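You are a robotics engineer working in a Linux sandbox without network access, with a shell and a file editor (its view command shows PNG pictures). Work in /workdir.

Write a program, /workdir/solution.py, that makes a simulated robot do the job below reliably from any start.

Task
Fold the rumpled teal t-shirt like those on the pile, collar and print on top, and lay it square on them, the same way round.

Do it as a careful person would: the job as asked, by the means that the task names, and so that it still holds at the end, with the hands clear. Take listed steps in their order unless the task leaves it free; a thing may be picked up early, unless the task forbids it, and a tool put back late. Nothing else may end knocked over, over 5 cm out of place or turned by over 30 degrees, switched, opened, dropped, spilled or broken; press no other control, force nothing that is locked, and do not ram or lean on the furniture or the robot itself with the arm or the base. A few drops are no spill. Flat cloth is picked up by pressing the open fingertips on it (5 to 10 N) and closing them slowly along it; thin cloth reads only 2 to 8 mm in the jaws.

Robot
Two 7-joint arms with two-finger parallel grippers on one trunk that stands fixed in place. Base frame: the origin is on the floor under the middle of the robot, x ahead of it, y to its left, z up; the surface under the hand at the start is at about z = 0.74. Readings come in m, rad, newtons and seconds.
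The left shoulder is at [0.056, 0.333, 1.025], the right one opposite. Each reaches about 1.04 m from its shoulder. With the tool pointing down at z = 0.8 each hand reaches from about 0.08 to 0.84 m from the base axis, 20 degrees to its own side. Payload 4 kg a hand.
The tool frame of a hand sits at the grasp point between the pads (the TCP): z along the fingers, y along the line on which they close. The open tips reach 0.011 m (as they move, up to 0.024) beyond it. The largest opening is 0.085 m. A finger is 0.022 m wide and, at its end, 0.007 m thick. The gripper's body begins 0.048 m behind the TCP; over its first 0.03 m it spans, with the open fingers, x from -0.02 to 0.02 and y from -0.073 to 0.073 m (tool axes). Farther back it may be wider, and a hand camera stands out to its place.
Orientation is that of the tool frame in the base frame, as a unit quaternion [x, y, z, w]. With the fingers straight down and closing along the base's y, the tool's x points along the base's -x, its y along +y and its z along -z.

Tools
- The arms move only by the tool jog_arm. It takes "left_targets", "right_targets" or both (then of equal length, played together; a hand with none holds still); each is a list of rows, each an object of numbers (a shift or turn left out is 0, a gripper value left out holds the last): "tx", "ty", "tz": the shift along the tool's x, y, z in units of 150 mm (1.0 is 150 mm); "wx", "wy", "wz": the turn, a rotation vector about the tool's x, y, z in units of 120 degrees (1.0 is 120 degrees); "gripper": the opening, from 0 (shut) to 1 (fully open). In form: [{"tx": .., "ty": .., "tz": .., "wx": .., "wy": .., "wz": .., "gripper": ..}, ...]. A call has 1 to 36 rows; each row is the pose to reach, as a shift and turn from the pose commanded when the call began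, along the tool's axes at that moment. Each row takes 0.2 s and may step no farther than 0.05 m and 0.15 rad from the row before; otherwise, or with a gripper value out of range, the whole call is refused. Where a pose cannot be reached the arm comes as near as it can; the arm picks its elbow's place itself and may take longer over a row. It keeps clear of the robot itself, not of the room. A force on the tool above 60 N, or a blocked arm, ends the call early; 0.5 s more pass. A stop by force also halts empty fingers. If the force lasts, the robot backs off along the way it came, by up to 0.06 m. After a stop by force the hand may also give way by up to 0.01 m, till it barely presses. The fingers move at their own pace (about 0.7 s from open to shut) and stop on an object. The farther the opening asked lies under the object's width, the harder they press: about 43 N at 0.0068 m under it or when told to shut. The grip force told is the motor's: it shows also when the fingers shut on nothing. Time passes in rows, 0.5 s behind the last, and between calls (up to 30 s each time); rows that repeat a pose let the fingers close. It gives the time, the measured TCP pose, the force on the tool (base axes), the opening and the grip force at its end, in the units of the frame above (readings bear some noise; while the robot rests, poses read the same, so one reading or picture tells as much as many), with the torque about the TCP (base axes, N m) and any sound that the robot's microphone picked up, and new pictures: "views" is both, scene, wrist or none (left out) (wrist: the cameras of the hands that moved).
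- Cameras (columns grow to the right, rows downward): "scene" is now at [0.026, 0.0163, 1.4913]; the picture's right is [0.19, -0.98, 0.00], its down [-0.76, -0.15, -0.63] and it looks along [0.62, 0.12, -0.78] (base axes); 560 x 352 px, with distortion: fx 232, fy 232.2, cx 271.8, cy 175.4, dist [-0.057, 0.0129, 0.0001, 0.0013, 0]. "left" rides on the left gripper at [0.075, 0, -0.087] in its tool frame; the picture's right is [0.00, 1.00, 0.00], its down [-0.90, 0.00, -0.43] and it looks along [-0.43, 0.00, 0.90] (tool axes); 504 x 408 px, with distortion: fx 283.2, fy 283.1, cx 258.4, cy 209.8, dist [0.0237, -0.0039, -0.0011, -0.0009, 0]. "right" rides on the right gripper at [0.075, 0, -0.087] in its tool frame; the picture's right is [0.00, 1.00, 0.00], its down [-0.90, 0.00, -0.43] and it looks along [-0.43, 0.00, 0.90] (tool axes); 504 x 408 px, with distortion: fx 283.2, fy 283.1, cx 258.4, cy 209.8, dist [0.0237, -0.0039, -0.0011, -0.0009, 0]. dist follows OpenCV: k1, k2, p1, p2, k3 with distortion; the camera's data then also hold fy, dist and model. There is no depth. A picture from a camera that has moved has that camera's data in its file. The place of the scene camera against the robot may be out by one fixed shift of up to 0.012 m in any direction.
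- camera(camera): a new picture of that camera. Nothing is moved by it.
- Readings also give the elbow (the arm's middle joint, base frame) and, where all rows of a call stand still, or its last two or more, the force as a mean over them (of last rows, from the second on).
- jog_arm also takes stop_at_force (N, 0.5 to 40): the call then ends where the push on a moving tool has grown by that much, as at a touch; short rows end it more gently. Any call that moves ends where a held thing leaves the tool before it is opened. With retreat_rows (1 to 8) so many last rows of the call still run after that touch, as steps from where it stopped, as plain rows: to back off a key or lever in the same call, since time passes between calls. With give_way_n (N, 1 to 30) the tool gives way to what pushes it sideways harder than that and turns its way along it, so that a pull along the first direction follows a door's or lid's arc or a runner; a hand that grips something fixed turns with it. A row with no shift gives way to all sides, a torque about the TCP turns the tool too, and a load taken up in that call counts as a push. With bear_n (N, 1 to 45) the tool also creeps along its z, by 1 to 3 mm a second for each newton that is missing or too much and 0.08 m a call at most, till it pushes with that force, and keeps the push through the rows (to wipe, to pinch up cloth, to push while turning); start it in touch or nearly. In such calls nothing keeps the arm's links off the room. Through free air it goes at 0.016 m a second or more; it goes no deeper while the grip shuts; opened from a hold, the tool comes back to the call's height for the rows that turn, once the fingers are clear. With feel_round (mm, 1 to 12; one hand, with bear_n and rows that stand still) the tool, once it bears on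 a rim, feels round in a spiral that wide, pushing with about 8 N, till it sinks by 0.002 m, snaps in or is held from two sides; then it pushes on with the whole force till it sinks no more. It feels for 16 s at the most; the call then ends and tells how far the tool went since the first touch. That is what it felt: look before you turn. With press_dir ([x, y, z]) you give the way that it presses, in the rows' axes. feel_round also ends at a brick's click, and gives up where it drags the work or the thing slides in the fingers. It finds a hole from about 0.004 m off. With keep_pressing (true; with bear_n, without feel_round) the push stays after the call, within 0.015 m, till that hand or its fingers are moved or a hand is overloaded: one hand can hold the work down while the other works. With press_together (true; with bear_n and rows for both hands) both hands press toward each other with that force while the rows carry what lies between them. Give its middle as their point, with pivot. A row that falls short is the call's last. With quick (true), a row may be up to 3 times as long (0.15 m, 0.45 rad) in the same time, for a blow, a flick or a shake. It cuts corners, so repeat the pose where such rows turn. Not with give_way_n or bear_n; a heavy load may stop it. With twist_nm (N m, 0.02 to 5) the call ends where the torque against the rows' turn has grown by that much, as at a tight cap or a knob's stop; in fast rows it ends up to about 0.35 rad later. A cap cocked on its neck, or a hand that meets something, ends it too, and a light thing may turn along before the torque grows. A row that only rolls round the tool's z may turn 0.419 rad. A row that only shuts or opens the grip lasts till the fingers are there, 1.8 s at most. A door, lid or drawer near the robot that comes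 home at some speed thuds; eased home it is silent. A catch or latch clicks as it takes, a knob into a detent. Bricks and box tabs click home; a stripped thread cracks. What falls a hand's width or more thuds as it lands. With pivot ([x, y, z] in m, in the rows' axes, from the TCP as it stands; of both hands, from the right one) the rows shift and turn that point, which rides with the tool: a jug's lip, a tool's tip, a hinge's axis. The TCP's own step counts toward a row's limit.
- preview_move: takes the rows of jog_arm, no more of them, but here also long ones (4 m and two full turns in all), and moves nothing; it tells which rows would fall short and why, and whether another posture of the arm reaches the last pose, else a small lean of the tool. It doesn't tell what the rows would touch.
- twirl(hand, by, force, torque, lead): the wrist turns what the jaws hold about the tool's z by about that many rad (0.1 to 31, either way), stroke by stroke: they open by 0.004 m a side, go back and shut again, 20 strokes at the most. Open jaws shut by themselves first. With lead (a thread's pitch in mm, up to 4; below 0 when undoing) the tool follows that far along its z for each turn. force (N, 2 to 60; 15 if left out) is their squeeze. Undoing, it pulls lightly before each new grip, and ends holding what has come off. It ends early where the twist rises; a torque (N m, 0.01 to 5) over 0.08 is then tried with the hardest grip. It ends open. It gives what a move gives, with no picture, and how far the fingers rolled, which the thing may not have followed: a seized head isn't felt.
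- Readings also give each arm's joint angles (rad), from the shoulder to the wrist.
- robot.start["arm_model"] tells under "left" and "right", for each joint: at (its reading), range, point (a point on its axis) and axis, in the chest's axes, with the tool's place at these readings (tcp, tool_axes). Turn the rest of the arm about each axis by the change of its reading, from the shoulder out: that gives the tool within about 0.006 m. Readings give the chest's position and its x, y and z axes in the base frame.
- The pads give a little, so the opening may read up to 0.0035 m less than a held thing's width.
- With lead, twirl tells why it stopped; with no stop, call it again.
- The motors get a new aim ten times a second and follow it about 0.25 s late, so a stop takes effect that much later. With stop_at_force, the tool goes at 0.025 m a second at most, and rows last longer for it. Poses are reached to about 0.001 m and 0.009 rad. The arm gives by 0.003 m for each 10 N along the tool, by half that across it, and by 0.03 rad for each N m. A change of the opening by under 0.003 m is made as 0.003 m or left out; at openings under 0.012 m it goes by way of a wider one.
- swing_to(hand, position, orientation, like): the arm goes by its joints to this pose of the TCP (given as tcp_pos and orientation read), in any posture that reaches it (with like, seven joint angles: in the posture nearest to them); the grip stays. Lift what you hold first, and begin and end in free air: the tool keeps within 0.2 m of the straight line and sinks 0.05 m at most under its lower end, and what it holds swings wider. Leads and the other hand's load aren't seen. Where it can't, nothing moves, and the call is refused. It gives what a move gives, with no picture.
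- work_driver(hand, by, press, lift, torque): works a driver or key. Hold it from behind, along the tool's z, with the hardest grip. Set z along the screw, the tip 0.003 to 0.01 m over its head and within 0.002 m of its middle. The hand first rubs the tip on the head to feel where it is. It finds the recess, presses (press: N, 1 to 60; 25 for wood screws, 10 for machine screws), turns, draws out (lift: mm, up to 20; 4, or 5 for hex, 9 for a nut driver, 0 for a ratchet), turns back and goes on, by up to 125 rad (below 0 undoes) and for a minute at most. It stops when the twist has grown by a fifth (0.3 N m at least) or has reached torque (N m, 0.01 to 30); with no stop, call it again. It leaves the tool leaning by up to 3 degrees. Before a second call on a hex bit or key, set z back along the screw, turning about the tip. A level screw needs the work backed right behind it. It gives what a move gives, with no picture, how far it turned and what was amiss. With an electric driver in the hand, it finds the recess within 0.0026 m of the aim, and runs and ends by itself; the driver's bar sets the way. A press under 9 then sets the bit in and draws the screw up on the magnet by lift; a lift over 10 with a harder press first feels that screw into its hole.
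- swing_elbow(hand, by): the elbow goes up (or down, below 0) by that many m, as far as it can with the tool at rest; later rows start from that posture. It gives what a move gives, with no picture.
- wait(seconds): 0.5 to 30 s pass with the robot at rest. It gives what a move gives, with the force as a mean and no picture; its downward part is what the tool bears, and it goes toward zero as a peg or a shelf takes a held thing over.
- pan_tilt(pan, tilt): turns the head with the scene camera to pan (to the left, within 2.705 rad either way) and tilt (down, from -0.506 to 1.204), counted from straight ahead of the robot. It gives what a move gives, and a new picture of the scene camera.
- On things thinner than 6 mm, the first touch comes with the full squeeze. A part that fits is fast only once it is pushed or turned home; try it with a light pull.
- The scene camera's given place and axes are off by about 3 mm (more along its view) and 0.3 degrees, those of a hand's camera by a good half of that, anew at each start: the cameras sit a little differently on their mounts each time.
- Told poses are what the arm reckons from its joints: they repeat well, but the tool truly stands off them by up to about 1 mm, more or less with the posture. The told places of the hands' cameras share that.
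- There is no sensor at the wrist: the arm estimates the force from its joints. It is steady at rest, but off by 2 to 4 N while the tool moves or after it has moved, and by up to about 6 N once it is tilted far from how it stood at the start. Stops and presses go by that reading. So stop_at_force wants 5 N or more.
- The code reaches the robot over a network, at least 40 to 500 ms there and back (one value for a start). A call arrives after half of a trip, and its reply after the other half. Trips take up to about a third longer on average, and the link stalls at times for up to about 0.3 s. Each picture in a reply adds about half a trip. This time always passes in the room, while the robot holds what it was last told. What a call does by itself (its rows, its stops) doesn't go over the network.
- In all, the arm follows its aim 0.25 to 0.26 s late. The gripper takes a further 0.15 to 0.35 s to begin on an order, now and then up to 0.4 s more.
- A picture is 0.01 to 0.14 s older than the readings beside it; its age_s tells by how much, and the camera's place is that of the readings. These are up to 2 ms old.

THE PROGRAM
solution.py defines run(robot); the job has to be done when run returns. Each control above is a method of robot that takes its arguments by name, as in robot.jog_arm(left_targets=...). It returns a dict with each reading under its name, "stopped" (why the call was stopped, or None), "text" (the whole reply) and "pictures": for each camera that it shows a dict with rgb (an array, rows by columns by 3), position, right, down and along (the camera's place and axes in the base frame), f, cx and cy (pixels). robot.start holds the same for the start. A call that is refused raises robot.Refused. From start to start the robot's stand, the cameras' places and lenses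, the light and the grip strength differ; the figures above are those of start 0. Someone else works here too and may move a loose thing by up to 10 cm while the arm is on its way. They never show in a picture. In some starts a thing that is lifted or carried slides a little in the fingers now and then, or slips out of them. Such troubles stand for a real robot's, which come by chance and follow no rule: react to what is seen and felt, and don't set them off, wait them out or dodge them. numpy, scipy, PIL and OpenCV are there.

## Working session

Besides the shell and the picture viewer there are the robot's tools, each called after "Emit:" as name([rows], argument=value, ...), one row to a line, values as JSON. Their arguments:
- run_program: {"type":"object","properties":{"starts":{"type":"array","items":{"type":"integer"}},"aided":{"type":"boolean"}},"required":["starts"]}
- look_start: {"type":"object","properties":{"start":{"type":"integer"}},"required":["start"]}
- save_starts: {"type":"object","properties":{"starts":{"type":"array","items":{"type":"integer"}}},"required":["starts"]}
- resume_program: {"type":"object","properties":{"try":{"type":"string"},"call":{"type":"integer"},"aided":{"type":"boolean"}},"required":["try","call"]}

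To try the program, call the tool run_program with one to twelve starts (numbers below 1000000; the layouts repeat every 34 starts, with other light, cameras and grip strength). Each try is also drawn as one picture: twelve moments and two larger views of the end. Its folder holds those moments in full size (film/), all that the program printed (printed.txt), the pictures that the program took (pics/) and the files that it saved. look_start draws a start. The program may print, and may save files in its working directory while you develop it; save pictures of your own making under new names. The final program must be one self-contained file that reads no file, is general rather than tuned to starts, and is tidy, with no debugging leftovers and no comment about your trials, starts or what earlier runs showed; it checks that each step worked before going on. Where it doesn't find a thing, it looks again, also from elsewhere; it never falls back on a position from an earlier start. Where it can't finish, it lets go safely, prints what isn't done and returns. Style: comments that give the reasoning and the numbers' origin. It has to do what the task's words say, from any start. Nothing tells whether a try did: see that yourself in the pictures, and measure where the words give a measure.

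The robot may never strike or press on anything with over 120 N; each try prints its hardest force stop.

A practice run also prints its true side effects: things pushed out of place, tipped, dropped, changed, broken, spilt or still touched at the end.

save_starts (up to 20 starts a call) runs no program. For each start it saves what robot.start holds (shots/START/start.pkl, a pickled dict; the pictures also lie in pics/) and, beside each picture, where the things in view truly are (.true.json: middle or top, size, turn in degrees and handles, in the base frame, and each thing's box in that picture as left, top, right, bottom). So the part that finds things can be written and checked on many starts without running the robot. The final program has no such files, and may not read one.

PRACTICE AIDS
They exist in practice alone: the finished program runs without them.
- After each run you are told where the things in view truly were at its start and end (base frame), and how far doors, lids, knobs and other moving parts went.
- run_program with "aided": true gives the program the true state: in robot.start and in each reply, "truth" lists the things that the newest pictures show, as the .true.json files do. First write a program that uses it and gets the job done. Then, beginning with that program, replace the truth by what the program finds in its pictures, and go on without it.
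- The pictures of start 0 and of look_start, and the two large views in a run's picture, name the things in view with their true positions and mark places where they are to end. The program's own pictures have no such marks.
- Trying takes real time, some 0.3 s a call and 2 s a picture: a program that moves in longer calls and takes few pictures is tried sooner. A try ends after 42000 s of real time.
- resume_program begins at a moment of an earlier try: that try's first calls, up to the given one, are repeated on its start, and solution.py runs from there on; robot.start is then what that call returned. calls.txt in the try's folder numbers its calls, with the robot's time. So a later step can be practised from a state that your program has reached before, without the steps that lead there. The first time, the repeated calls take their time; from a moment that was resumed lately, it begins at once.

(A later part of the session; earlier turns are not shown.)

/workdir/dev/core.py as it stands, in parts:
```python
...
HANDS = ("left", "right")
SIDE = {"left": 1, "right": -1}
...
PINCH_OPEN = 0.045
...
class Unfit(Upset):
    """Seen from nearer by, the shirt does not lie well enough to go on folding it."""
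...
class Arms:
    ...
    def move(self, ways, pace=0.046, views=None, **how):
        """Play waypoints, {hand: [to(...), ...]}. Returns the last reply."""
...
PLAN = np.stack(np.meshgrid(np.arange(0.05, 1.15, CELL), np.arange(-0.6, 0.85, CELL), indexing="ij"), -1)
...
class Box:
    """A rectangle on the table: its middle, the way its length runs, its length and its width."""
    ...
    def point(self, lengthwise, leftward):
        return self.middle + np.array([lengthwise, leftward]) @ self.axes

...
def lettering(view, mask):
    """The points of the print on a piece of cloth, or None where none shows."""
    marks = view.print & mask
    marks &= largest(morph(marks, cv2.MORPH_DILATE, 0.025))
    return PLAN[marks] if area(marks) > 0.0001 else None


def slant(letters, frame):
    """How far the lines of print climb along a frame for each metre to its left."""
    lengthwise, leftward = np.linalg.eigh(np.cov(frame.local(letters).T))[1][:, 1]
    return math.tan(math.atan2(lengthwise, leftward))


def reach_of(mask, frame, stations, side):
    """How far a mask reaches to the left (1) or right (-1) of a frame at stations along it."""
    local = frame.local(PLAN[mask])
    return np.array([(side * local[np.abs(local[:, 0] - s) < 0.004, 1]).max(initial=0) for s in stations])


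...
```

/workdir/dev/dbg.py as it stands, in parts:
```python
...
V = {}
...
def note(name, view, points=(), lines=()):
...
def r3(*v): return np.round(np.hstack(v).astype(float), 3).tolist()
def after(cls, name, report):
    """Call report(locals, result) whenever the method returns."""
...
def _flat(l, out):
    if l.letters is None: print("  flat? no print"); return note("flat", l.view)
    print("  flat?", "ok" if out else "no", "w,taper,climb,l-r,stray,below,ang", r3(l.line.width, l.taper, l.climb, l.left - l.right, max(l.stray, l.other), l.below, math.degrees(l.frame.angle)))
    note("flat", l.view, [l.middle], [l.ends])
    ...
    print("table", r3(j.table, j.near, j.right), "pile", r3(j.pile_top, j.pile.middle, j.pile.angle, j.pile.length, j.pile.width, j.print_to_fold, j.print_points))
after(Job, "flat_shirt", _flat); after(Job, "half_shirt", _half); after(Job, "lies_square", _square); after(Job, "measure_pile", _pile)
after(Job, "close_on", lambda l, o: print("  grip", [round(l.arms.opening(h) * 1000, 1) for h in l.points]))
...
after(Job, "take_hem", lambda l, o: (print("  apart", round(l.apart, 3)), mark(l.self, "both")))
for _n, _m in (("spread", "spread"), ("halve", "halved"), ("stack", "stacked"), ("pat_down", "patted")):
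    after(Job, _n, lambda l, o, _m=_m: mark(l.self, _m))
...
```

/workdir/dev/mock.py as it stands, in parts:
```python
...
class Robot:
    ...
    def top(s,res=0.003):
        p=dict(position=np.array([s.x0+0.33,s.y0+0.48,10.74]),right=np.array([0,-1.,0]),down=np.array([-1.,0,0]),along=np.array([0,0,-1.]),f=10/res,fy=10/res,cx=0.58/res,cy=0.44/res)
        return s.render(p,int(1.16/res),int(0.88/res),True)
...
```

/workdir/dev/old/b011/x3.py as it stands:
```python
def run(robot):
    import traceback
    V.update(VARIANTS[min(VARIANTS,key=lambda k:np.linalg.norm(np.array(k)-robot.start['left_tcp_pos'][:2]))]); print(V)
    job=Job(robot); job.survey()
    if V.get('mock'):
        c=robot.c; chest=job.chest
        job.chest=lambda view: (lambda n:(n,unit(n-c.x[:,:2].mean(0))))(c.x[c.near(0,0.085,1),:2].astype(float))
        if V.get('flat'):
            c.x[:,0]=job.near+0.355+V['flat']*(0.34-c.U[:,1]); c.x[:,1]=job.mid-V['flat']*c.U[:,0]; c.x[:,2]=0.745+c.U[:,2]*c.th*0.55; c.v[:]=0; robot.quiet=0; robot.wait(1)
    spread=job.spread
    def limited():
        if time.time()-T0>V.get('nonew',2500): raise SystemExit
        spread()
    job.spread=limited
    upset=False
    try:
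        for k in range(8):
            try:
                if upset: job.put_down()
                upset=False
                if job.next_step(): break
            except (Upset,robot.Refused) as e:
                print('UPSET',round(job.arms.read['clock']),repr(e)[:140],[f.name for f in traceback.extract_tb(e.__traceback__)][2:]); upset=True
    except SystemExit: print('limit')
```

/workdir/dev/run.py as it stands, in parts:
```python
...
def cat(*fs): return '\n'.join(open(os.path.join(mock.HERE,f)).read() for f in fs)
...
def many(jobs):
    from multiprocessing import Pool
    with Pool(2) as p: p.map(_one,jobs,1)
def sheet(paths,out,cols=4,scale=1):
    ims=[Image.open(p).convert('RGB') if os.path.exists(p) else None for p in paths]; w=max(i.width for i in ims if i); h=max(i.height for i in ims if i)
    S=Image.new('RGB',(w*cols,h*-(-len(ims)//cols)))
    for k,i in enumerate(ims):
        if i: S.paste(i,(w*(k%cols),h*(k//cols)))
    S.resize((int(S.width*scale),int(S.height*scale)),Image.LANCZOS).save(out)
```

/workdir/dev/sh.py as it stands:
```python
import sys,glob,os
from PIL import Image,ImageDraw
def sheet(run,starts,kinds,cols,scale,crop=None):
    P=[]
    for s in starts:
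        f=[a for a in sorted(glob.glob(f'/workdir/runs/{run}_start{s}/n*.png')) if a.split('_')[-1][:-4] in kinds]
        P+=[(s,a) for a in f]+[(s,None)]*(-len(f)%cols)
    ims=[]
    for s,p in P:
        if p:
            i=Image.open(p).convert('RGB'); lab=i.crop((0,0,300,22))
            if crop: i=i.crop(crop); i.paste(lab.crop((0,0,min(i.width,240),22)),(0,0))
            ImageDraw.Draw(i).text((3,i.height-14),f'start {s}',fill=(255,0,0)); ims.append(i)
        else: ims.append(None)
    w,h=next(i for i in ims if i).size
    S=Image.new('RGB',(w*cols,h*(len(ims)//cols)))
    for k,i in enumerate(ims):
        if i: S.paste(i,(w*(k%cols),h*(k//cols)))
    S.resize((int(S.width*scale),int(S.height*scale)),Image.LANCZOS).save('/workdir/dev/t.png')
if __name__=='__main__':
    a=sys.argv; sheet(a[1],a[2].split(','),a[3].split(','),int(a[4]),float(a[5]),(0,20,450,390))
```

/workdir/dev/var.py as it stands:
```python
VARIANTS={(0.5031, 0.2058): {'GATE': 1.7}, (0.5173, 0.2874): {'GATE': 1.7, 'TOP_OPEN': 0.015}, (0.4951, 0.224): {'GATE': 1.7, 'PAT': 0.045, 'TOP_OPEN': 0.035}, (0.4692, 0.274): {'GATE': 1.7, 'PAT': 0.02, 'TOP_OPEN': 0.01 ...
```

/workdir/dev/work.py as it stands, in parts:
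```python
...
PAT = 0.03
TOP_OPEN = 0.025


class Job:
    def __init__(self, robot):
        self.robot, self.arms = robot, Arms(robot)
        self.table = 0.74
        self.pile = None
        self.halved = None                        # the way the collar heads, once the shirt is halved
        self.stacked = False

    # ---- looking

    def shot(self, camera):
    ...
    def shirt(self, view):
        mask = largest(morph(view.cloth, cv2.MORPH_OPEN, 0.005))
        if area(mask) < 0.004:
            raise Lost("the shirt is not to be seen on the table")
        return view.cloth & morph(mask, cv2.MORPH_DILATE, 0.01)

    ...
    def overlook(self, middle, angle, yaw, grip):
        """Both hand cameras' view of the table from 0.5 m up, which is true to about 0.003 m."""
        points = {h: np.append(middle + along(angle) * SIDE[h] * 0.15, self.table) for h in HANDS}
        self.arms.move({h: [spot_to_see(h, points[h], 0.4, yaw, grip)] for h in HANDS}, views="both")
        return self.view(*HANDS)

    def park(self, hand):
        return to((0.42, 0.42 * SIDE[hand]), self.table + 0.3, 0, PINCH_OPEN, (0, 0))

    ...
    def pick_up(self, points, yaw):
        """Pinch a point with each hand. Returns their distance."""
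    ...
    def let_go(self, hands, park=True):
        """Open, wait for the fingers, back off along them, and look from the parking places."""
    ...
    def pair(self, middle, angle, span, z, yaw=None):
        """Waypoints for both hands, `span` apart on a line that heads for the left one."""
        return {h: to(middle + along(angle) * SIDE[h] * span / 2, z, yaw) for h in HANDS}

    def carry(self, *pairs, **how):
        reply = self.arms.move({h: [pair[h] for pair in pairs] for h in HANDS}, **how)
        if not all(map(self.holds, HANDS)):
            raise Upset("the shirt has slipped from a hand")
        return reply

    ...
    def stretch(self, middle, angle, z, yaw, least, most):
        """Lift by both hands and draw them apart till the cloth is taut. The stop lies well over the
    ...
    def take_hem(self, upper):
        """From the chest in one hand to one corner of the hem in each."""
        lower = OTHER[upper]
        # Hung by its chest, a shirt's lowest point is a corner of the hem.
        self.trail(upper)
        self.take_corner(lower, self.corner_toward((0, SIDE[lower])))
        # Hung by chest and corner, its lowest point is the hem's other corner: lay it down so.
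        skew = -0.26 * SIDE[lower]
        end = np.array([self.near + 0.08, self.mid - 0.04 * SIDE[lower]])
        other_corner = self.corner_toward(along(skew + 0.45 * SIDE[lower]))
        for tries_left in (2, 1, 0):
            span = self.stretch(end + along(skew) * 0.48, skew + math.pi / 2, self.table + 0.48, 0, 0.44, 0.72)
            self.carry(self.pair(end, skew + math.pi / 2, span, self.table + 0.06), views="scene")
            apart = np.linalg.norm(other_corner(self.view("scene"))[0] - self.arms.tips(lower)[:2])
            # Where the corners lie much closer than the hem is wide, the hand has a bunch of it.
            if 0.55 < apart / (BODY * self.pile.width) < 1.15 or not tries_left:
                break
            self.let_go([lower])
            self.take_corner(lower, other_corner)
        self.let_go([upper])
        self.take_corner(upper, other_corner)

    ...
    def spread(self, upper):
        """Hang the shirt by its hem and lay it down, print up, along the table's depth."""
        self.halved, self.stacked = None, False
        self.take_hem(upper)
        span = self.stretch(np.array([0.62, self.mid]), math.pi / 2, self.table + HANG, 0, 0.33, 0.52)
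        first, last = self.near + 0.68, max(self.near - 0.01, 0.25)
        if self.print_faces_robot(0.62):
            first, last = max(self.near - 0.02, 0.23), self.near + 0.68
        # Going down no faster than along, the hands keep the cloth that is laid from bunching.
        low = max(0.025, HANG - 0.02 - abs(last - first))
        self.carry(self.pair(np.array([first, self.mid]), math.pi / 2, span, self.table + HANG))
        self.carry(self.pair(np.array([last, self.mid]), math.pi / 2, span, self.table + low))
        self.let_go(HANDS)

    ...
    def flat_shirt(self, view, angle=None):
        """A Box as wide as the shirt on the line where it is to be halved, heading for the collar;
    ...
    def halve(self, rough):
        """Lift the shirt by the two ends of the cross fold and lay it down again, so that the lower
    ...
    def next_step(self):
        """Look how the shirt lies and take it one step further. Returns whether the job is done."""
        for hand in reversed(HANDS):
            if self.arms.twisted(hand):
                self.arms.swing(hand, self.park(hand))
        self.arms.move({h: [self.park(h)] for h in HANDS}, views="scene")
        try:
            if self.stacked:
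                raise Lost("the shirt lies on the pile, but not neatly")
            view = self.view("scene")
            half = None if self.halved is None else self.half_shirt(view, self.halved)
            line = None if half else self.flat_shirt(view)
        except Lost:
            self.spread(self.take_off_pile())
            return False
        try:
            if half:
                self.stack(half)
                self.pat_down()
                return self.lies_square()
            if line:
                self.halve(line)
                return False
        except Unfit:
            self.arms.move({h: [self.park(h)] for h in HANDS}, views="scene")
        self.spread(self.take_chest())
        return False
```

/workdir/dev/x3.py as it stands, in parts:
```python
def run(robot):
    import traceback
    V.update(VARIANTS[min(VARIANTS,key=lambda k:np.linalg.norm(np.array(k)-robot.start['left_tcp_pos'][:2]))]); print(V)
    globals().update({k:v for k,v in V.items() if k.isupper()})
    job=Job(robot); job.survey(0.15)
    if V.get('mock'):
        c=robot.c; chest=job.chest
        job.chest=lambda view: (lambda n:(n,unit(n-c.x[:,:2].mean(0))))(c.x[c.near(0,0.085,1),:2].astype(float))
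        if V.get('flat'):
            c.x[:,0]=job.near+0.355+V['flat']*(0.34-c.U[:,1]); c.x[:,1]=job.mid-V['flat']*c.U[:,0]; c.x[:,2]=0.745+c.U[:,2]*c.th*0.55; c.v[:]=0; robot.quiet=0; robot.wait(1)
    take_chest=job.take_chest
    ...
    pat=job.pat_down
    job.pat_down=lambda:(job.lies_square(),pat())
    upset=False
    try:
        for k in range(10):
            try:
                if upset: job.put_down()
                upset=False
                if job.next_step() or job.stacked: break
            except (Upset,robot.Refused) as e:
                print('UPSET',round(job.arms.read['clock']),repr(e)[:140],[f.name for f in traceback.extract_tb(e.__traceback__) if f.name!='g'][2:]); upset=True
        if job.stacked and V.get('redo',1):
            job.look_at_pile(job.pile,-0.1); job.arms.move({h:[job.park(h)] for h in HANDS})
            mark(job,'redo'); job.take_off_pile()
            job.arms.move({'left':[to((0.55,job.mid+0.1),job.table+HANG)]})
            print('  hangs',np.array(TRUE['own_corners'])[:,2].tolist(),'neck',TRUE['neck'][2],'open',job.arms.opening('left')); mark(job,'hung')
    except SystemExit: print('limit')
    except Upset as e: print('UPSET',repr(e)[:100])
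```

```bash
cd /workdir/dev; cat run.py; sed -n 26,75p mock.py | cut -c1-260; cat j.py; for s in 14 15 16 17 18 19 20 21 22 23 24 25; do echo "=== $s"; grep -v "^table\|^{" ../runs/011_start$s/printed.txt | cut -c1-130 | head -14 | tr '\n' ';'; echo; done
```

```text
import sys,os,shutil,time,json,numpy as np
from PIL import Image
import mock
def play(src,start=1,heap=0,name=None,V=None,**kw):
    out=f'/tmp/m/{name or f"{start}_{heap}"}'; shutil.rmtree(out,ignore_errors=True); os.makedirs(out+'/pics')
    r=mock.Robot(start,heap,out,**kw); g={'__name__':'sol'}; os.chdir(out)
    exec(compile(src,'sol','exec'),g)
    if V: g['V'].update(V)
    so=sys.stdout; sys.stdout=open('printed.txt','w',1); t=time.time()
    try: g['run'](r)
    except BaseException:
        import traceback; traceback.print_exc(file=sys.stdout)
    print('END clock',round(r.clock),'active',round(r.active),'real',round(time.time()-t)); sys.stdout=so
    if r.film: r.savefilm('film.png')
    Image.fromarray(r.top()).save('top.png'); np.save('x.npy',r.c.x)
    return r
def cat(*fs): return '\n'.join(open(os.path.join(mock.HERE,f)).read() for f in fs)
def _one(a): play(*a[0],**a[1]); return 0
def many(jobs):
    from multiprocessing import Pool
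    with Pool(2) as p: p.map(_one,jobs,1)
def sheet(paths,out,cols=4,scale=1):
    ims=[Image.open(p).convert('RGB') if os.path.exists(p) else None for p in paths]; w=max(i.width for i in ims if i); h=max(i.height for i in ims if i)
    S=Image.new('RGB',(w*cols,h*-(-len(ims)//cols)))
    for k,i in enumerate(ims):
        if i: S.paste(i,(w*(k%cols),h*(k//cols)))
    S.resize((int(S.width*scale),int(S.height*scale)),Image.LANCZOS).save(out)
    return V,np.array(T)
def segdist(a,b,c,d):
    t=np.linspace(0,1,7)[:,None]; P=a+(b-a)*t; e=d-c; u=np.clip((P-c)@e/(e@e),0,1)[:,None]
    return np.linalg.norm(P-c-u*e,axis=1).min()
class Robot:
    Refused=Refused
    def __init__(s,start=1,heap=0,out=None,aided=False,nocloth=False,slip=0.,**kw):
        s.rng=np.random.default_rng(start*100+(heap or 0)); d=pickle.load(open(f'{HERE}/../shots/{start%34}/start.pkl','rb'))
        tr=json.load(open(f'{HERE}/../shots/{start%34}/pics/000_scene.true.json'))['things']
        s.pile=np.array(tr[1]['centre'][:2]); s.x0=s.pile[0]-0.204; s.y0=s.pile[1]-0.826; s.aided=aided; s.out=out; s.nocloth=nocloth; s.slip=slip
        s.model=d['arm_model']; s.arm={h:Arm(s.model[h],np.array(d['chest position'])) for h in H}; s.q={h:s.arm[h].at.copy() for h in H}
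        s.pose={h:s.arm[h].fk(s.q[h])[:2] for h in H}; s.cmd=dict(s.pose); s.w={h:0.085 for h in H}; s.aim=dict(s.w); s.force={h:0. for h in H}; s.hold={h:None for h in H}
        s.head=list(d['head pan, tilt']); s.f=d['pictures']['scene']['f']; s.clock=0.; s.quiet=9.; s.active=0.; s.n=0; s.film=[]; s.warned=set(); s.nextfilm=0; s.events=[]
        s.camerr=np.array([0.006,-0.007,0.004])+s.rng.normal(0,0.002,3)
        s.c=c=Cloth(**kw); s.tex=texture(c.S); s.setboxes()
        hp=pickle.load(open(f'{HERE}/heaps.pkl','rb')) if heap is not None else None
        if hp is not None and len(hp[0])==c.n:
            x=hp[heap%len(hp)].copy(); x[:,:2]-=x[:,:2].mean(0); n=x[c.neck,:2]; t=np.array(tr[0]['neck'][:2])-tr[0]['centre'][:2]
            c.x[:,:3]=x@rv([0,0,math.atan2(t[1],t[0])-math.atan2(n[1],n[0])]).T+[*tr[0]['centre'][:2],0]
        s.start=s.reply(None,['scene','right','left']); s.start['arm_model']=s.model
    def setboxes(s):
        x0,y0,p=s.x0,s.y0,s.pile
        s.B=[((x0,y0,0.715),(x0+0.75,y0+1,0.74),s.c.mut),((p[0]-0.177,p[1]-0.14,0.73),(p[0]+0.177,p[1]+0.14,0.779),0.6),((-1,y0+1.01,0),(2,2,3),0.4),((x0+0.76,-2,0),(2,2,3),0.4),((-2,-2,-1),(2,2,0),0.5),((-0.2,-0.45,0.72),(0.17,0.45,0.74),0.4)]
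        s.c.boxes(s.B)
    def surf(s,p):
        return max([hi[2] for lo,hi,m in s.B[:2] if lo[0]<p[0]<hi[0] and lo[1]<p[1]<hi[1]],default=0)
    def sink(s,p,R,w):
        tips=[p+R@[a,b,tipx(w)] for a in(-0.011,0.011) for b in(-w/2-0.004,w/2+0.004)]
        return max(s.surf(t)-t[2] for t in tips)
    def warn(s,m):
        k=(m[:18],s.n)
        if k not in s.warned: s.warned.add(k); s.events.append((round(s.clock,1),m)); print(f'  !!MOCK {s.clock:.1f} {m}')
    def links(s,h):
        p,R,P,A=s.arm[h].fk(s.q[h]); p,R=s.pose[h]; w=s.w[h]
        L=[(P[1],P[3],0.055),(P[3],P[5],0.047),(P[5],p-R[:,2]*0.15,0.046),(p+R@[0,-0.03-w/4,-0.065],p+R@[0,0.03+w/4,-0.065],0.022),(p-R[:,2]*0.15,p-R[:,2]*0.09,0.04),(p+R@[0.075,0,-0.105],p+R@[0.06,0,-0.16],0.022)]
        return L+[(p+R@[0,k*(w/2+0.006),tipx(w)-0.006],p+R@[0,k*(w/2+0.01),-0.05],0.008) for k in(-1,1)]
    def check(s):
        L={h:s.links(h) for h in H}
        for h in H:
            for k,(a,b,r) in enumerate(L[h]):
                for e in(a,b):
                    if e[1]+r>s.y0+1.01 or e[0]+r>s.x0+0.76: s.warn(f'wall {h} link {k}')
                    if k<6 and e[2]-r<s.surf(e): s.warn(f'table {h} link {k}')
                if k>0 and segdist(a,b,np.array([-0.04,0,0.8]),np.array([-0.02,0,1.5]))<r+0.07: s.warn(f'head {h} link {k}')
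        d=min((segdist(a,b,c,e)-r-q,i,j) for i,(a,b,r) in enumerate(L['left'][:6]) for j,(c,e,q) in enumerate(L['right'][:6]))
        if d[0]<0.015: s.warn(f'arms close together {d}')
    def tick(s,goal,dt=0.2):
        """goal: {hand:(p,R)}; hands go there in dt"""
        old=dict(s.pose); w0=dict(s.w); c=s.c; s.over=0
        for h in H:
from run import *
import glob,sys
J=[(int(a),k%4) for k,a in enumerate(sys.argv[1:])]
many([((cat('core.py','dbg.py','work.py','var.py','x3.py'),s,h),dict(bend=0.02,aided=True,V={'mock':1,'nonew':900})) for k,(s,h) in enumerate(J)])
P=[]
for s,h in J:
    print(open(f'/tmp/m/{s}_{h}/printed.txt').read()); f=[a for a in sorted(glob.glob(f'/tmp/m/{s}_{h}/n*.png')) if a.split('_')[-1][:-4] in('flat','ends','side','end')]; P+=(['']*5+f)[-5:]+[f'/tmp/m/{s}_{h}/top.png']
sheet(P,'/workdir/dev/t.png',6,0.55)
=== 14
  flat? [0.061, 0.208, 0.035, 0.039, -0.024, 0.0, -150.764];  grip [8.3] [7];chest 45 493;  grip [7.0] [8];hem 61 1432;  span 0.509;  apart 0.237;  grip [6.7] [7];  span 0.579;  apart 0.356;  grip [6.7] [8];both 116 4377;  span 0.391;spread 137 5466;
=== 15
  flat? [0.302, 0.95, 0.024, 0.021, -0.023, 0.0, -148.402];  grip [8.0] [9];chest 47 567;  grip [4.0] [8];hem 65 1591;  span 0.575;  apart 0.409;  grip [3.2] [9];both 94 3357;  span 0.446;spread 117 4195;  flat? [0.418, -0.111, 0.001, 0.002, -0.019, 0.475, 180.001];  flat? [0.418, -0.133, 0.002, 0.001, -0.018, 0.475, 179.045];  grip [5.1, 6.8] [8, 8];
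=== 16
  flat? [0.462, 1.297, 0.016, 0.024, 0.014, 0.0, -59.373];  grip [7.2] [8];chest 44 560;  grip [4.3] [7];hem 61 1512;  span 0.51;  apart 0.341;  grip [3.2] [6];both 90 3242;  span 0.369;spread 110 4077;  flat? [0.395, -0.006, 0.001, 0.004, -0.026, 0.472, -3.021];limit;
=== 17
  flat? [0.438, 1.14, 0.021, 0.02, 0.021, 0.0, -23.98];  grip [8.4] [9];chest 44 468;  grip [7.9] [8];hem 61 1442;  span 0.527;  apart 0.352;  grip [3.5] [9];both 88 3148;  span 0.398;spread 109 4339;  flat? [0.398, 0.083, 0.001, 0.002, 0.042, 0.444, 5.062];limit;
=== 18
  flat? [0.437, 1.177, 0.016, 0.018, 0.018, 0.0, -19.213];  grip [7.6] [7];chest 45 570;  grip [6.7] [8];hem 62 1405;  span 0.481;  apart 0.195;  grip [6.3] [7];  span 0.575;  apart 0.245;  grip [8.0] [9];UPSET 116 Upset('stopped in row 10 (right hand): the held thing left the tool; the commanded pose is now the measured one') ['limi;  flat? [0.635, 1.54, 0.088, 0.027, -0.034, 0.0, 179.304];limit;
=== 19
  flat? [0.306, 0.955, 0.026, 0.02, -0.011, 0.0, -173.444];  grip [7.3] [9];chest 45 533;  grip [8.4] [10];hem 61 1530;  span 0.494;  apart 0.246;  grip [5.3] [10];  span 0.576;  apart 0.41;  grip [2.4] [8];both 110 4332;  span 0.43;spread 130 5341;
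=== 20
  flat? [0.362, 1.104, 0.035, 0.025, -0.045, 0.0, -135.792];  grip [7.5] [8];chest 43 609;  grip [4.7] [8];hem 60 1620;  span 0.495;  apart 0.235;  grip [3.6] [8];  span 0.552;  apart 0.387;  grip [5.7] [9];both 117 4971;  span 0.421;spread 138 5911;
=== 21
  flat? [0.279, 0.87, 0.027, 0.02, -0.047, 0.0, 126.84];  grip [7.5] [10];chest 43 565;  grip [3.9] [9];hem 62 1552;  span 0.546;  apart 0.381;  grip [5.1] [7];both 88 3142;  span 0.407;spread 109 3928;  flat? [0.454, 0.072, 0.001, 0.001, -0.013, 0.451, 0.878];  flat? [0.452, 0.072, 0.001, 0.001, -0.012, 0.442, 1.129];  grip [5.1, 5.1] [8, 9];
=== 22
  flat? [0.432, 1.239, 0.015, 0.02, 0.014, 0.0, -47.172];  grip [7.1] [9];chest 43 640;  grip [3.6] [9];hem 60 1583;  span 0.503;  apart 0.348;  grip [2.7] [8];both 86 3240;  span 0.409;spread 105 3916;  flat? [0.405, -0.135, 0.002, 0.004, -0.004, 0.45, 2.273];  flat? [0.4, -0.138, 0.001, 0.004, -0.001, 0.455, 3.18];  grip [3.6, 7.1] [7, 7];
=== 23
  flat? [0.361, 1.048, 0.031, 0.027, -0.029, 0.0, 158.04];  grip [7.6] [8];chest 42 461;  grip [7.2] [7];hem 60 1492;  span 0.498;  apart 0.158;  grip [6.8] [8];  span 0.503;  apart 0.373;  grip [5.2] [8];both 110 4448;  span 0.413;spread 132 5610;
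=== 24
  flat? [0.457, 1.287, 0.018, 0.024, 0.01, 0.0, -52.596];  grip [7.5] [8];chest 48 667;  grip [3.5] [8];hem 66 1627;  span 0.514;  apart 0.368;  grip [3.2] [8];both 91 3042;  span 0.412;spread 113 3829;  flat? [0.436, -0.027, 0.002, 0.001, 0.01, 0.432, 1.905];  flat? [0.428, -0.043, 0.003, 0.002, 0.01, 0.432, 2.36];  grip [5.3, 5.3] [9, 7];
=== 25
  flat? [0.467, 1.315, 0.015, 0.021, 0.015, 0.0, -53.473];  grip [6.8] [8];chest 44 591;  grip [4.6] [8];hem 61 1416;  span 0.534;  apart 0.35;  grip [2.7] [7];both 88 3105;  span 0.408;spread 111 3977;  flat? [0.448, -0.01, 0.001, 0.002, 0.008, 0.456, 2.337];  flat? [0.448, -0.017, 0.001, 0.001, 0.01, 0.422, 1.293];  grip [8.0, 5.3] [8, 9];
```

```bash
cd /workdir/dev; awk '/def take_corner/,/def flat_shirt/' ../runs/011_start16/solution.py
```

```text
    def take_corner(self, hand, choose, radii=(0.06,), above=0.005):
        """Pinch the corner that choose(view) gives as (tip, the way it points), with a closer look
        for each radius that it is sought in. The other hand stays as it is."""
        for tries_left in (2, 1, 0):
            try:
                before = self.view("scene")
                tip, out = choose(self.view("scene", above=above))
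                for radius in radii:
                    yaw = self.corner_yaw(hand, tip, out)
                    spot = spot_to_see(hand, np.append(tip, self.table), 0.08 + 1.5 * radius, yaw, PINCH_OPEN)
                    self.arms.move({hand: [spot]}, views="both")
                    self.check_unmoved(before, [tip])
                    view = self.view(hand)
                    was = tip
                    tip, way = tip_of(view.cloth & view.seen & within(tip, radius), out)
                    note("corner", view, [was, tip])
                return self.close_on({hand: tip - unit(way + out) * INSET}, before)
            except Missed as missed:
                print("  MISSED", missed)
                if not tries_left:
                    raise
                self.let_go([hand])

    def corner_yaw(self, hand, tip, out):
        """The fingers close across the corner; but where the hand has to lean, across the arm, so
        that both tips still come down on the table."""
        arm = tip - SHOULDER[hand][:2]
        if np.linalg.norm(arm) > 0.7:
            return heading(arm)
        return wrap(heading(out) - 0.2 * SIDE[hand], math.pi) + 0.2 * SIDE[hand]

    def let_go(self, hands, park=True):
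        """Open, wait for the fingers, back off along them, and look from the parking places."""
        ways = {}
        for hand in hands:
            here, back = self.arms.spot[hand][:3], -self.arms.aim[hand][1][:, 2]
            steps = [here + back * distance for distance in (0.002, 0.004, 0.006, 0.008, 0.07)]
            ways[hand] = [to(p[:2], p[2], grip=0.03) for p in steps] + [to(z=steps[-1][2] + 0.07)] + [self.park(hand)] * park
        self.arms.move(ways, views="scene")

    def pair(self, middle, angle, span, z, yaw=None):
        """Waypoints for both hands, `span` apart on a line that heads for the left one."""
        return {h: to(middle + along(angle) * SIDE[h] * span / 2, z, yaw) for h in HANDS}

    def carry(self, *pairs, **how):
        return self.arms.move({h: [pair[h] for pair in pairs] for h in HANDS}, **how)

    def span(self):
        return np.linalg.norm(self.arms.tips("left") - self.arms.tips("right"))

    def stretch(self, middle, angle, z, least, most):
        """Lift by both hands, draw them apart till the cloth is taut, and ease off again."""
        self.carry(self.pair(middle, angle, min(least, self.span()), z, 0))
        self.carry(self.pair(middle, angle, most, z), pace=0.005, stop_at_force=5)
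        span = self.span() - 0.022
        self.carry(self.pair(middle, angle, span, z), views="scene")
        print("  span", round(span, 3))
        return span

    # ---- spreading

    def chest(self, view):
        """The tip of the lobe that bears the print, as the collar lies just beyond the lettering."""
        mask = self.shirt(view)
        middle, lettering = PLAN[mask].mean(0), print_middle(view, mask)
        tip = farthest(mask if lettering is None else mask & within(lettering, 0.09), middle)
        note("chest", view, [tip[0], middle] + [lettering] * (lettering is not None))
        return tip

    def trail(self, hand):
        """Let the shirt hang from one hand, then draw it out so that its lowest corner lies alone."""
        side, free = SIDE[hand], OTHER[hand]
        self.arms.move({hand: [to(z=self.arms.spot[hand][2] + 0.15), to((0.55, self.mid - 0.19 * side), self.table + HANG, 0, lean=(0, 0)),
                               to((0.55, self.mid + 0.29 * side), self.table + 0.29)],
                        free: [self.park(free)] * 3}, views="scene")

    def corner_toward(self, direction):
        def choose(view):
            corner = tip_of(self.shirt(view), direction)
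            note("toward", view, [corner[0]])
            return corner
        return choose

    def take_hem(self):
        """From any state to one corner of the hem in each hand."""
        upper = "left" if self.chest(self.view("scene", above=0.025))[0][1] > 0.02 else "right"
        lower = OTHER[upper]
        self.take_corner(upper, self.chest, (0.09, 0.03), above=0.025)
        mark(self, "chest")
        # Hung by its chest, a shirt's lowest point is a corner of the hem.
        self.trail(upper)
        self.take_corner(lower, self.corner_toward((0, SIDE[lower])))
        mark(self, "hem")
        # Hung by chest and corner, its lowest point is the hem's other corner: lay it down so.
        skew = -0.26 * SIDE[lower]
        end = np.array([self.near + 0.08, self.mid - 0.04 * SIDE[lower]])
        other_corner = self.corner_toward(along(skew + 0.45 * SIDE[lower]))
        for tries_left in (2, 1, 0):
            span = self.stretch(end + along(skew) * 0.48, skew + math.pi / 2, self.table + 0.48, 0.44, 0.72)
            self.carry(self.pair(end, skew + math.pi / 2, span, self.table + 0.06), views="scene")
            apart = np.linalg.norm(other_corner(self.view("scene"))[0] - self.arms.tips(lower)[:2])
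            print("  apart", round(apart, 3))
            # The hem is some 1.6 times as wide as the folded shirts, less what is rolled up at the hand.
            if 0.88 < apart / self.pile.width < 1.85 or not tries_left:
                break
            self.let_go([lower])
            self.take_corner(lower, other_corner)
        self.let_go([upper])
        self.take_corner(upper, other_corner)
        mark(self, "both")

    def print_faces_robot(self, x):
        wall = np.dstack([np.full(PLAN.shape[:2], x), PLAN[..., 1], PLAN[..., 0] + 0.4])
        view = View(wall, self.shot("scene"))
        sheet = largest(view.cloth & (np.abs(wall[..., 1] - self.mid) < 0.33) & (wall[..., 2] > self.table + 0.08))
        note(f"hang {area(view.print & sheet):.4f}", view)
        return area(view.print & sheet) > 0.0008

    def spread(self):
        """Hang the shirt by its hem and lay it down, print up, along the table's depth."""
        self.take_hem()
        span = self.stretch(np.array([0.62, self.mid]), math.pi / 2, self.table + HANG, 0.33, 0.52)
        first, last = self.near + 0.68, max(self.near - 0.01, 0.25)
        if self.print_faces_robot(0.62):
            first, last = max(self.near - 0.02, 0.23), self.near + 0.68
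        # Going down no faster than along, the hands keep the cloth that is laid from bunching.
        low = max(0.025, HANG - 0.02 - abs(last - first))
        self.carry(self.pair(np.array([first, self.mid]), math.pi / 2, span, self.table + HANG), views="scene")
        self.carry(self.pair(np.array([last, self.mid]), math.pi / 2, span, self.table + low), views="scene")
        self.let_go(HANDS)
        mark(self, "spread")

    # ---- folding

    def flat_shirt(self, view, angle=None):
```

```bash
cd /workdir/dev; python sh.py 011 14,19,20,23,16,17,22,24 flat 4 1.0; python - <<'E'
import glob
from PIL import Image,ImageDraw
ims=[]
for s in (14,19,20,23,15,16,17,21,22,24,25,18):
    f=sorted(glob.glob(f'/workdir/runs/011_start{s}/pics/*_scene.png'))
    import re
    log=open(f'/workdir/runs/011_start{s}/log.txt').read()
    n=sorted(glob.glob(f'/workdir/runs/011_start{s}/n*_flat.png'))
    print(s,len(f),[a.split('/')[-1] for a in n])
E
```

```text
14 43 ['n01_flat.png', 'n15_flat.png', 'n16_flat.png']
19 43 ['n01_flat.png', 'n15_flat.png', 'n16_flat.png']
20 43 ['n01_flat.png', 'n15_flat.png', 'n16_flat.png']
23 27 ['n01_flat.png', 'n15_flat.png']
15 38 ['n01_flat.png', 'n12_flat.png', 'n13_flat.png']
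16 22 ['n01_flat.png', 'n12_flat.png']
17 22 ['n01_flat.png', 'n12_flat.png']
21 38 ['n01_flat.png', 'n12_flat.png', 'n13_flat.png']
22 38 ['n01_flat.png', 'n12_flat.png', 'n13_flat.png']
24 45 ['n01_flat.png', 'n12_flat.png', 'n13_flat.png']
25 38 ['n01_flat.png', 'n12_flat.png', 'n13_flat.png']
18 26 ['n01_flat.png', 'n14_flat.png']
```

```bash
cd /workdir/dev; cp work.py old/work_013.py; cp core.py old/core_013.py; python - <<'E'
s=open('work.py').read()
s=s.replace('''TOP_OPEN = 0.025
''','''TOP_OPEN = 0.033
APART = 0.6
WIDE = 0.165
DROP = 0.06
UNDER = 0.02
FINISH = 0.
SHOULDERS = 1
''')
s=s.replace('''        self.stacked = False

    # ---- looking''','''        self.stacked = False
        self.shaken = 0                           # how often it has hung by its shoulders since the hem

    # ---- looking''')
s=s.replace("if 0.55 < apart /","if APART < apart /")
s=s.replace("self.halved, self.stacked = None, False","self.halved, self.stacked, self.shaken = None, False, 0")
s=s.replace("first, last = max(self.near - 0.02, 0.23), self.near + 0.68","first, last = max(self.near + 0.03, 0.34), self.near + 0.68")
s=s.replace('''    # ---- folding

''','''    def shoulders(self, view):
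        """{hand: the point to pinch on its side's shoulder}; None unless the shirt lies lengthwise
        along the table's depth, with its print up and its shoulders out."""
        mask = self.shirt(view)
        letters = lettering(view, mask)
        if letters is None or len(letters) < 0.4 * self.print_points:
            return None
        middle = letters.mean(0)
        ahead = 1 if middle[0] > PLAN[mask].mean(0)[0] else -1
        frame = Box(middle, (1 - ahead) * math.pi / 2)
        climb = np.clip(slant(letters, frame), -0.3, 0.3)
        frame = Box(middle, frame.angle - climb / 2)
        upward = Box(middle, frame.angle + math.pi / 2)
        collar = reach_of(mask, upward, np.linspace(-0.1, 0.1, 21), -1).max()
        below = reach_of(mask, upward, [0], 1)[0]
        points, wide = {}, {}
        for hand in HANDS:
            stations = ahead * SIDE[hand] * np.arange(0.09, WIDE + 0.001, 0.005)
            tops = reach_of(mask, upward, stations, -1)
            good = np.flatnonzero(tops - stations * climb / 2 > collar - DROP)
            if not len(good):
                return None
            points[hand], wide[hand] = frame.point(tops[good[-1]] - UNDER, stations[good[-1]]), abs(stations[good[-1]])
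        return points if 0.11 < collar < 0.22 and below > 0.25 else None

    def shake_out(self, rough):
        """Hang the shirt by its shoulders, drawn taut, and lay it down again the same way round."""
        middle = np.mean(list(rough.values()), axis=0)
        far = middle[0] > self.near + 0.35
        points = self.shoulders(self.overlook(middle - (0.12 if far else -0.1, 0), math.pi / 2, 0, PINCH_OPEN))
        if points is None:
            raise Unfit("the shirt's shoulders do not lie as well as they seemed")
        self.shaken += 1
        span = self.pick_up(points, 0)
        first, height = (max(self.near + 0.1, 0.36), 0.48) if far else (self.near + 0.68, 0.67)
        span = self.stretch(np.array([min(first, 0.62), self.mid]), math.pi / 2, self.table + height, 0, span, 0.5)
        last = first + (height - 0.02 if far else 0.06 - height)
        self.carry(self.pair(np.array([first, self.mid]), math.pi / 2, span, self.table + height))
        self.carry(self.pair(np.array([last, self.mid]), math.pi / 2, span, self.table + 0.02 + FINISH),
                   self.pair(np.array([last, self.mid]), math.pi / 2, span, self.table + 0.015), pace=0.04)
        self.let_go(HANDS)

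    # ---- folding

''')
s=s.replace('''            line = None if half else self.flat_shirt(view)
''','''            line = None if half or self.shaken < SHOULDERS else self.flat_shirt(view)
            points = None if half or line or self.shaken > 1 else self.shoulders(view)
''')
s=s.replace('''                self.halve(line)
                return False
''','''                self.halve(line)
                return False
            if points:
                self.shake_out(points)
                return False
''')
open('work.py','w').write(s)
s=open('dbg.py').read()
s=s.replace('''after(Job, "flat_shirt", _flat);''','''def _sh(l, out):
    if not hasattr(l, "collar"): print("  shoulders? no print"); return note("shoulders", l.view)
    print("  shoulders?", "ok" if out else "no", "collar,below,climb,wide", r3(l.collar, l.below, l.climb, list(l.wide.values())))
    note("shoulders", l.view, [l.middle, *l.points.values()])
after(Job, "shoulders", _sh)
after(Job, "flat_shirt", _flat);''')
s=s.replace('("halve", "halved"),','("shake_out", "shaken"), ("halve", "halved"),')
open('dbg.py','w').write(s)
E
cat > j4.py <<'E'
from run import *
import glob,sys
def go(J):
    many([((cat('core.py','work.py','dbg.py','var.py','x3.py'),s,h),dict(name=f'g{k}',bend=v.get('bend',0.02),aided=True,V={'mock':1,'nonew':900,'redo':0,**v})) for k,(s,h,v) in enumerate(J)])
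    P=[]
    for k,(s,h,v) in enumerate(J):
        t=open(f'/tmp/m/g{k}/printed.txt').read(); print(s,h,v); print('\n'.join(l[:150] for l in t.split('\n') if not l.startswith(('table','{','  grip'))))
        f=[a for a in sorted(glob.glob(f'/tmp/m/g{k}/n*.png')) if a.split('_')[-1][:-4] in('shoulders','flat','half','end')]
        pick=lambda kind:([a for a in f if kind in a] or [''])[-1]
        P+=[pick('shoulders'),pick('flat'),pick('half'),f'/tmp/m/g{k}/top.png']
    sheet(P,'/workdir/dev/t.png',4,0.9)
if __name__=='__main__': go(eval(sys.argv[1]))
E
python - <<'E'
s=open('/workdir/dev/x3.py').read()
s=s.replace("    V.update(VARIANTS[min(VARIANTS,key=lambda k:np.linalg.norm(np.array(k)-robot.start['left_tcp_pos'][:2]))]); print(V)","    if not V.get('mock'): V.update(VARIANTS[min(VARIANTS,key=lambda k:np.linalg.norm(np.array(k)-robot.start['left_tcp_pos'][:2]))])\n    print(V)")
s=s.replace("""                if job.next_step() or job.stacked: break
""","""                if job.next_step() or job.stacked: break
                if V.get('until')=='shaken' and job.shaken: job.flat_shirt(job.overlook(np.array([job.near+0.37,job.mid]),math.pi/2,0,PINCH_OPEN)); job.arms.move({h:[job.park(h)] for h in HANDS}); return
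""")
open('/workdir/dev/x3.py','w').write(s)
E
time python j4.py "[(14,0,{'until':'shaken'}),(1,1,{'until':'shaken'}),(0,2,{'until':'shaken'}),(2,3,{'until':'shaken'})]"
```

```text
Still running in the background as job /tmp/bash_jobs.1000/6e7436351541 (pid 8748).
```

View /workdir/dev/t.png

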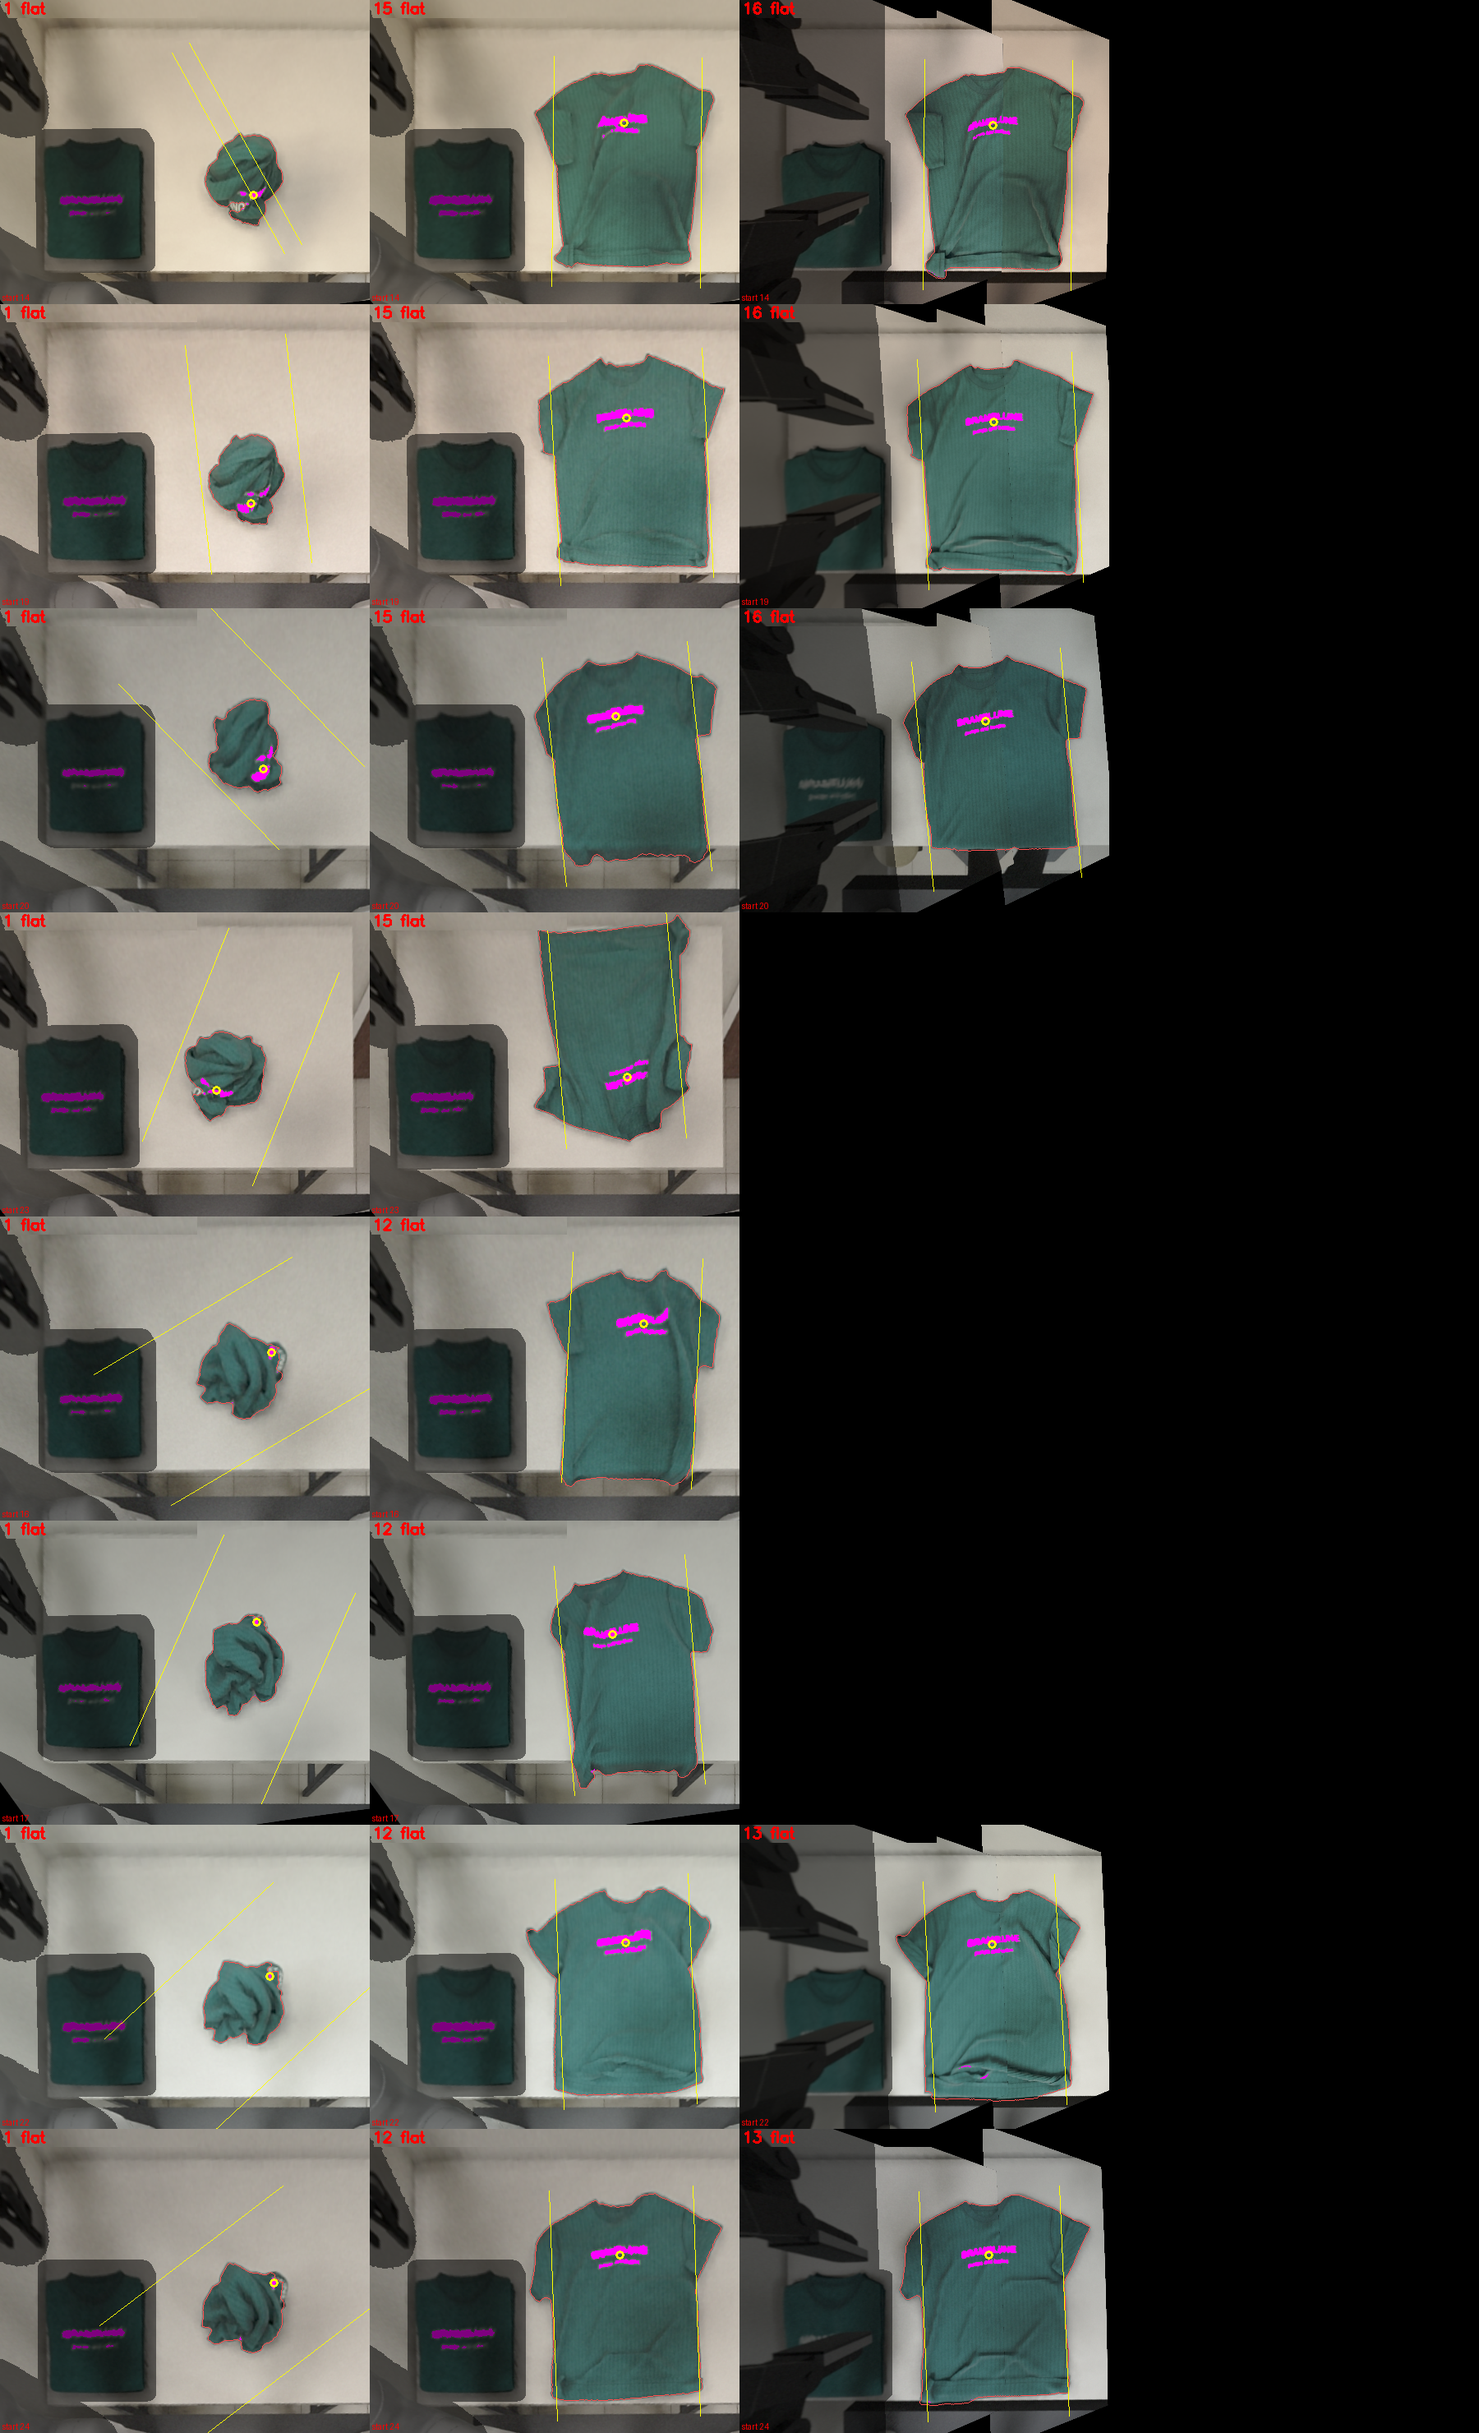

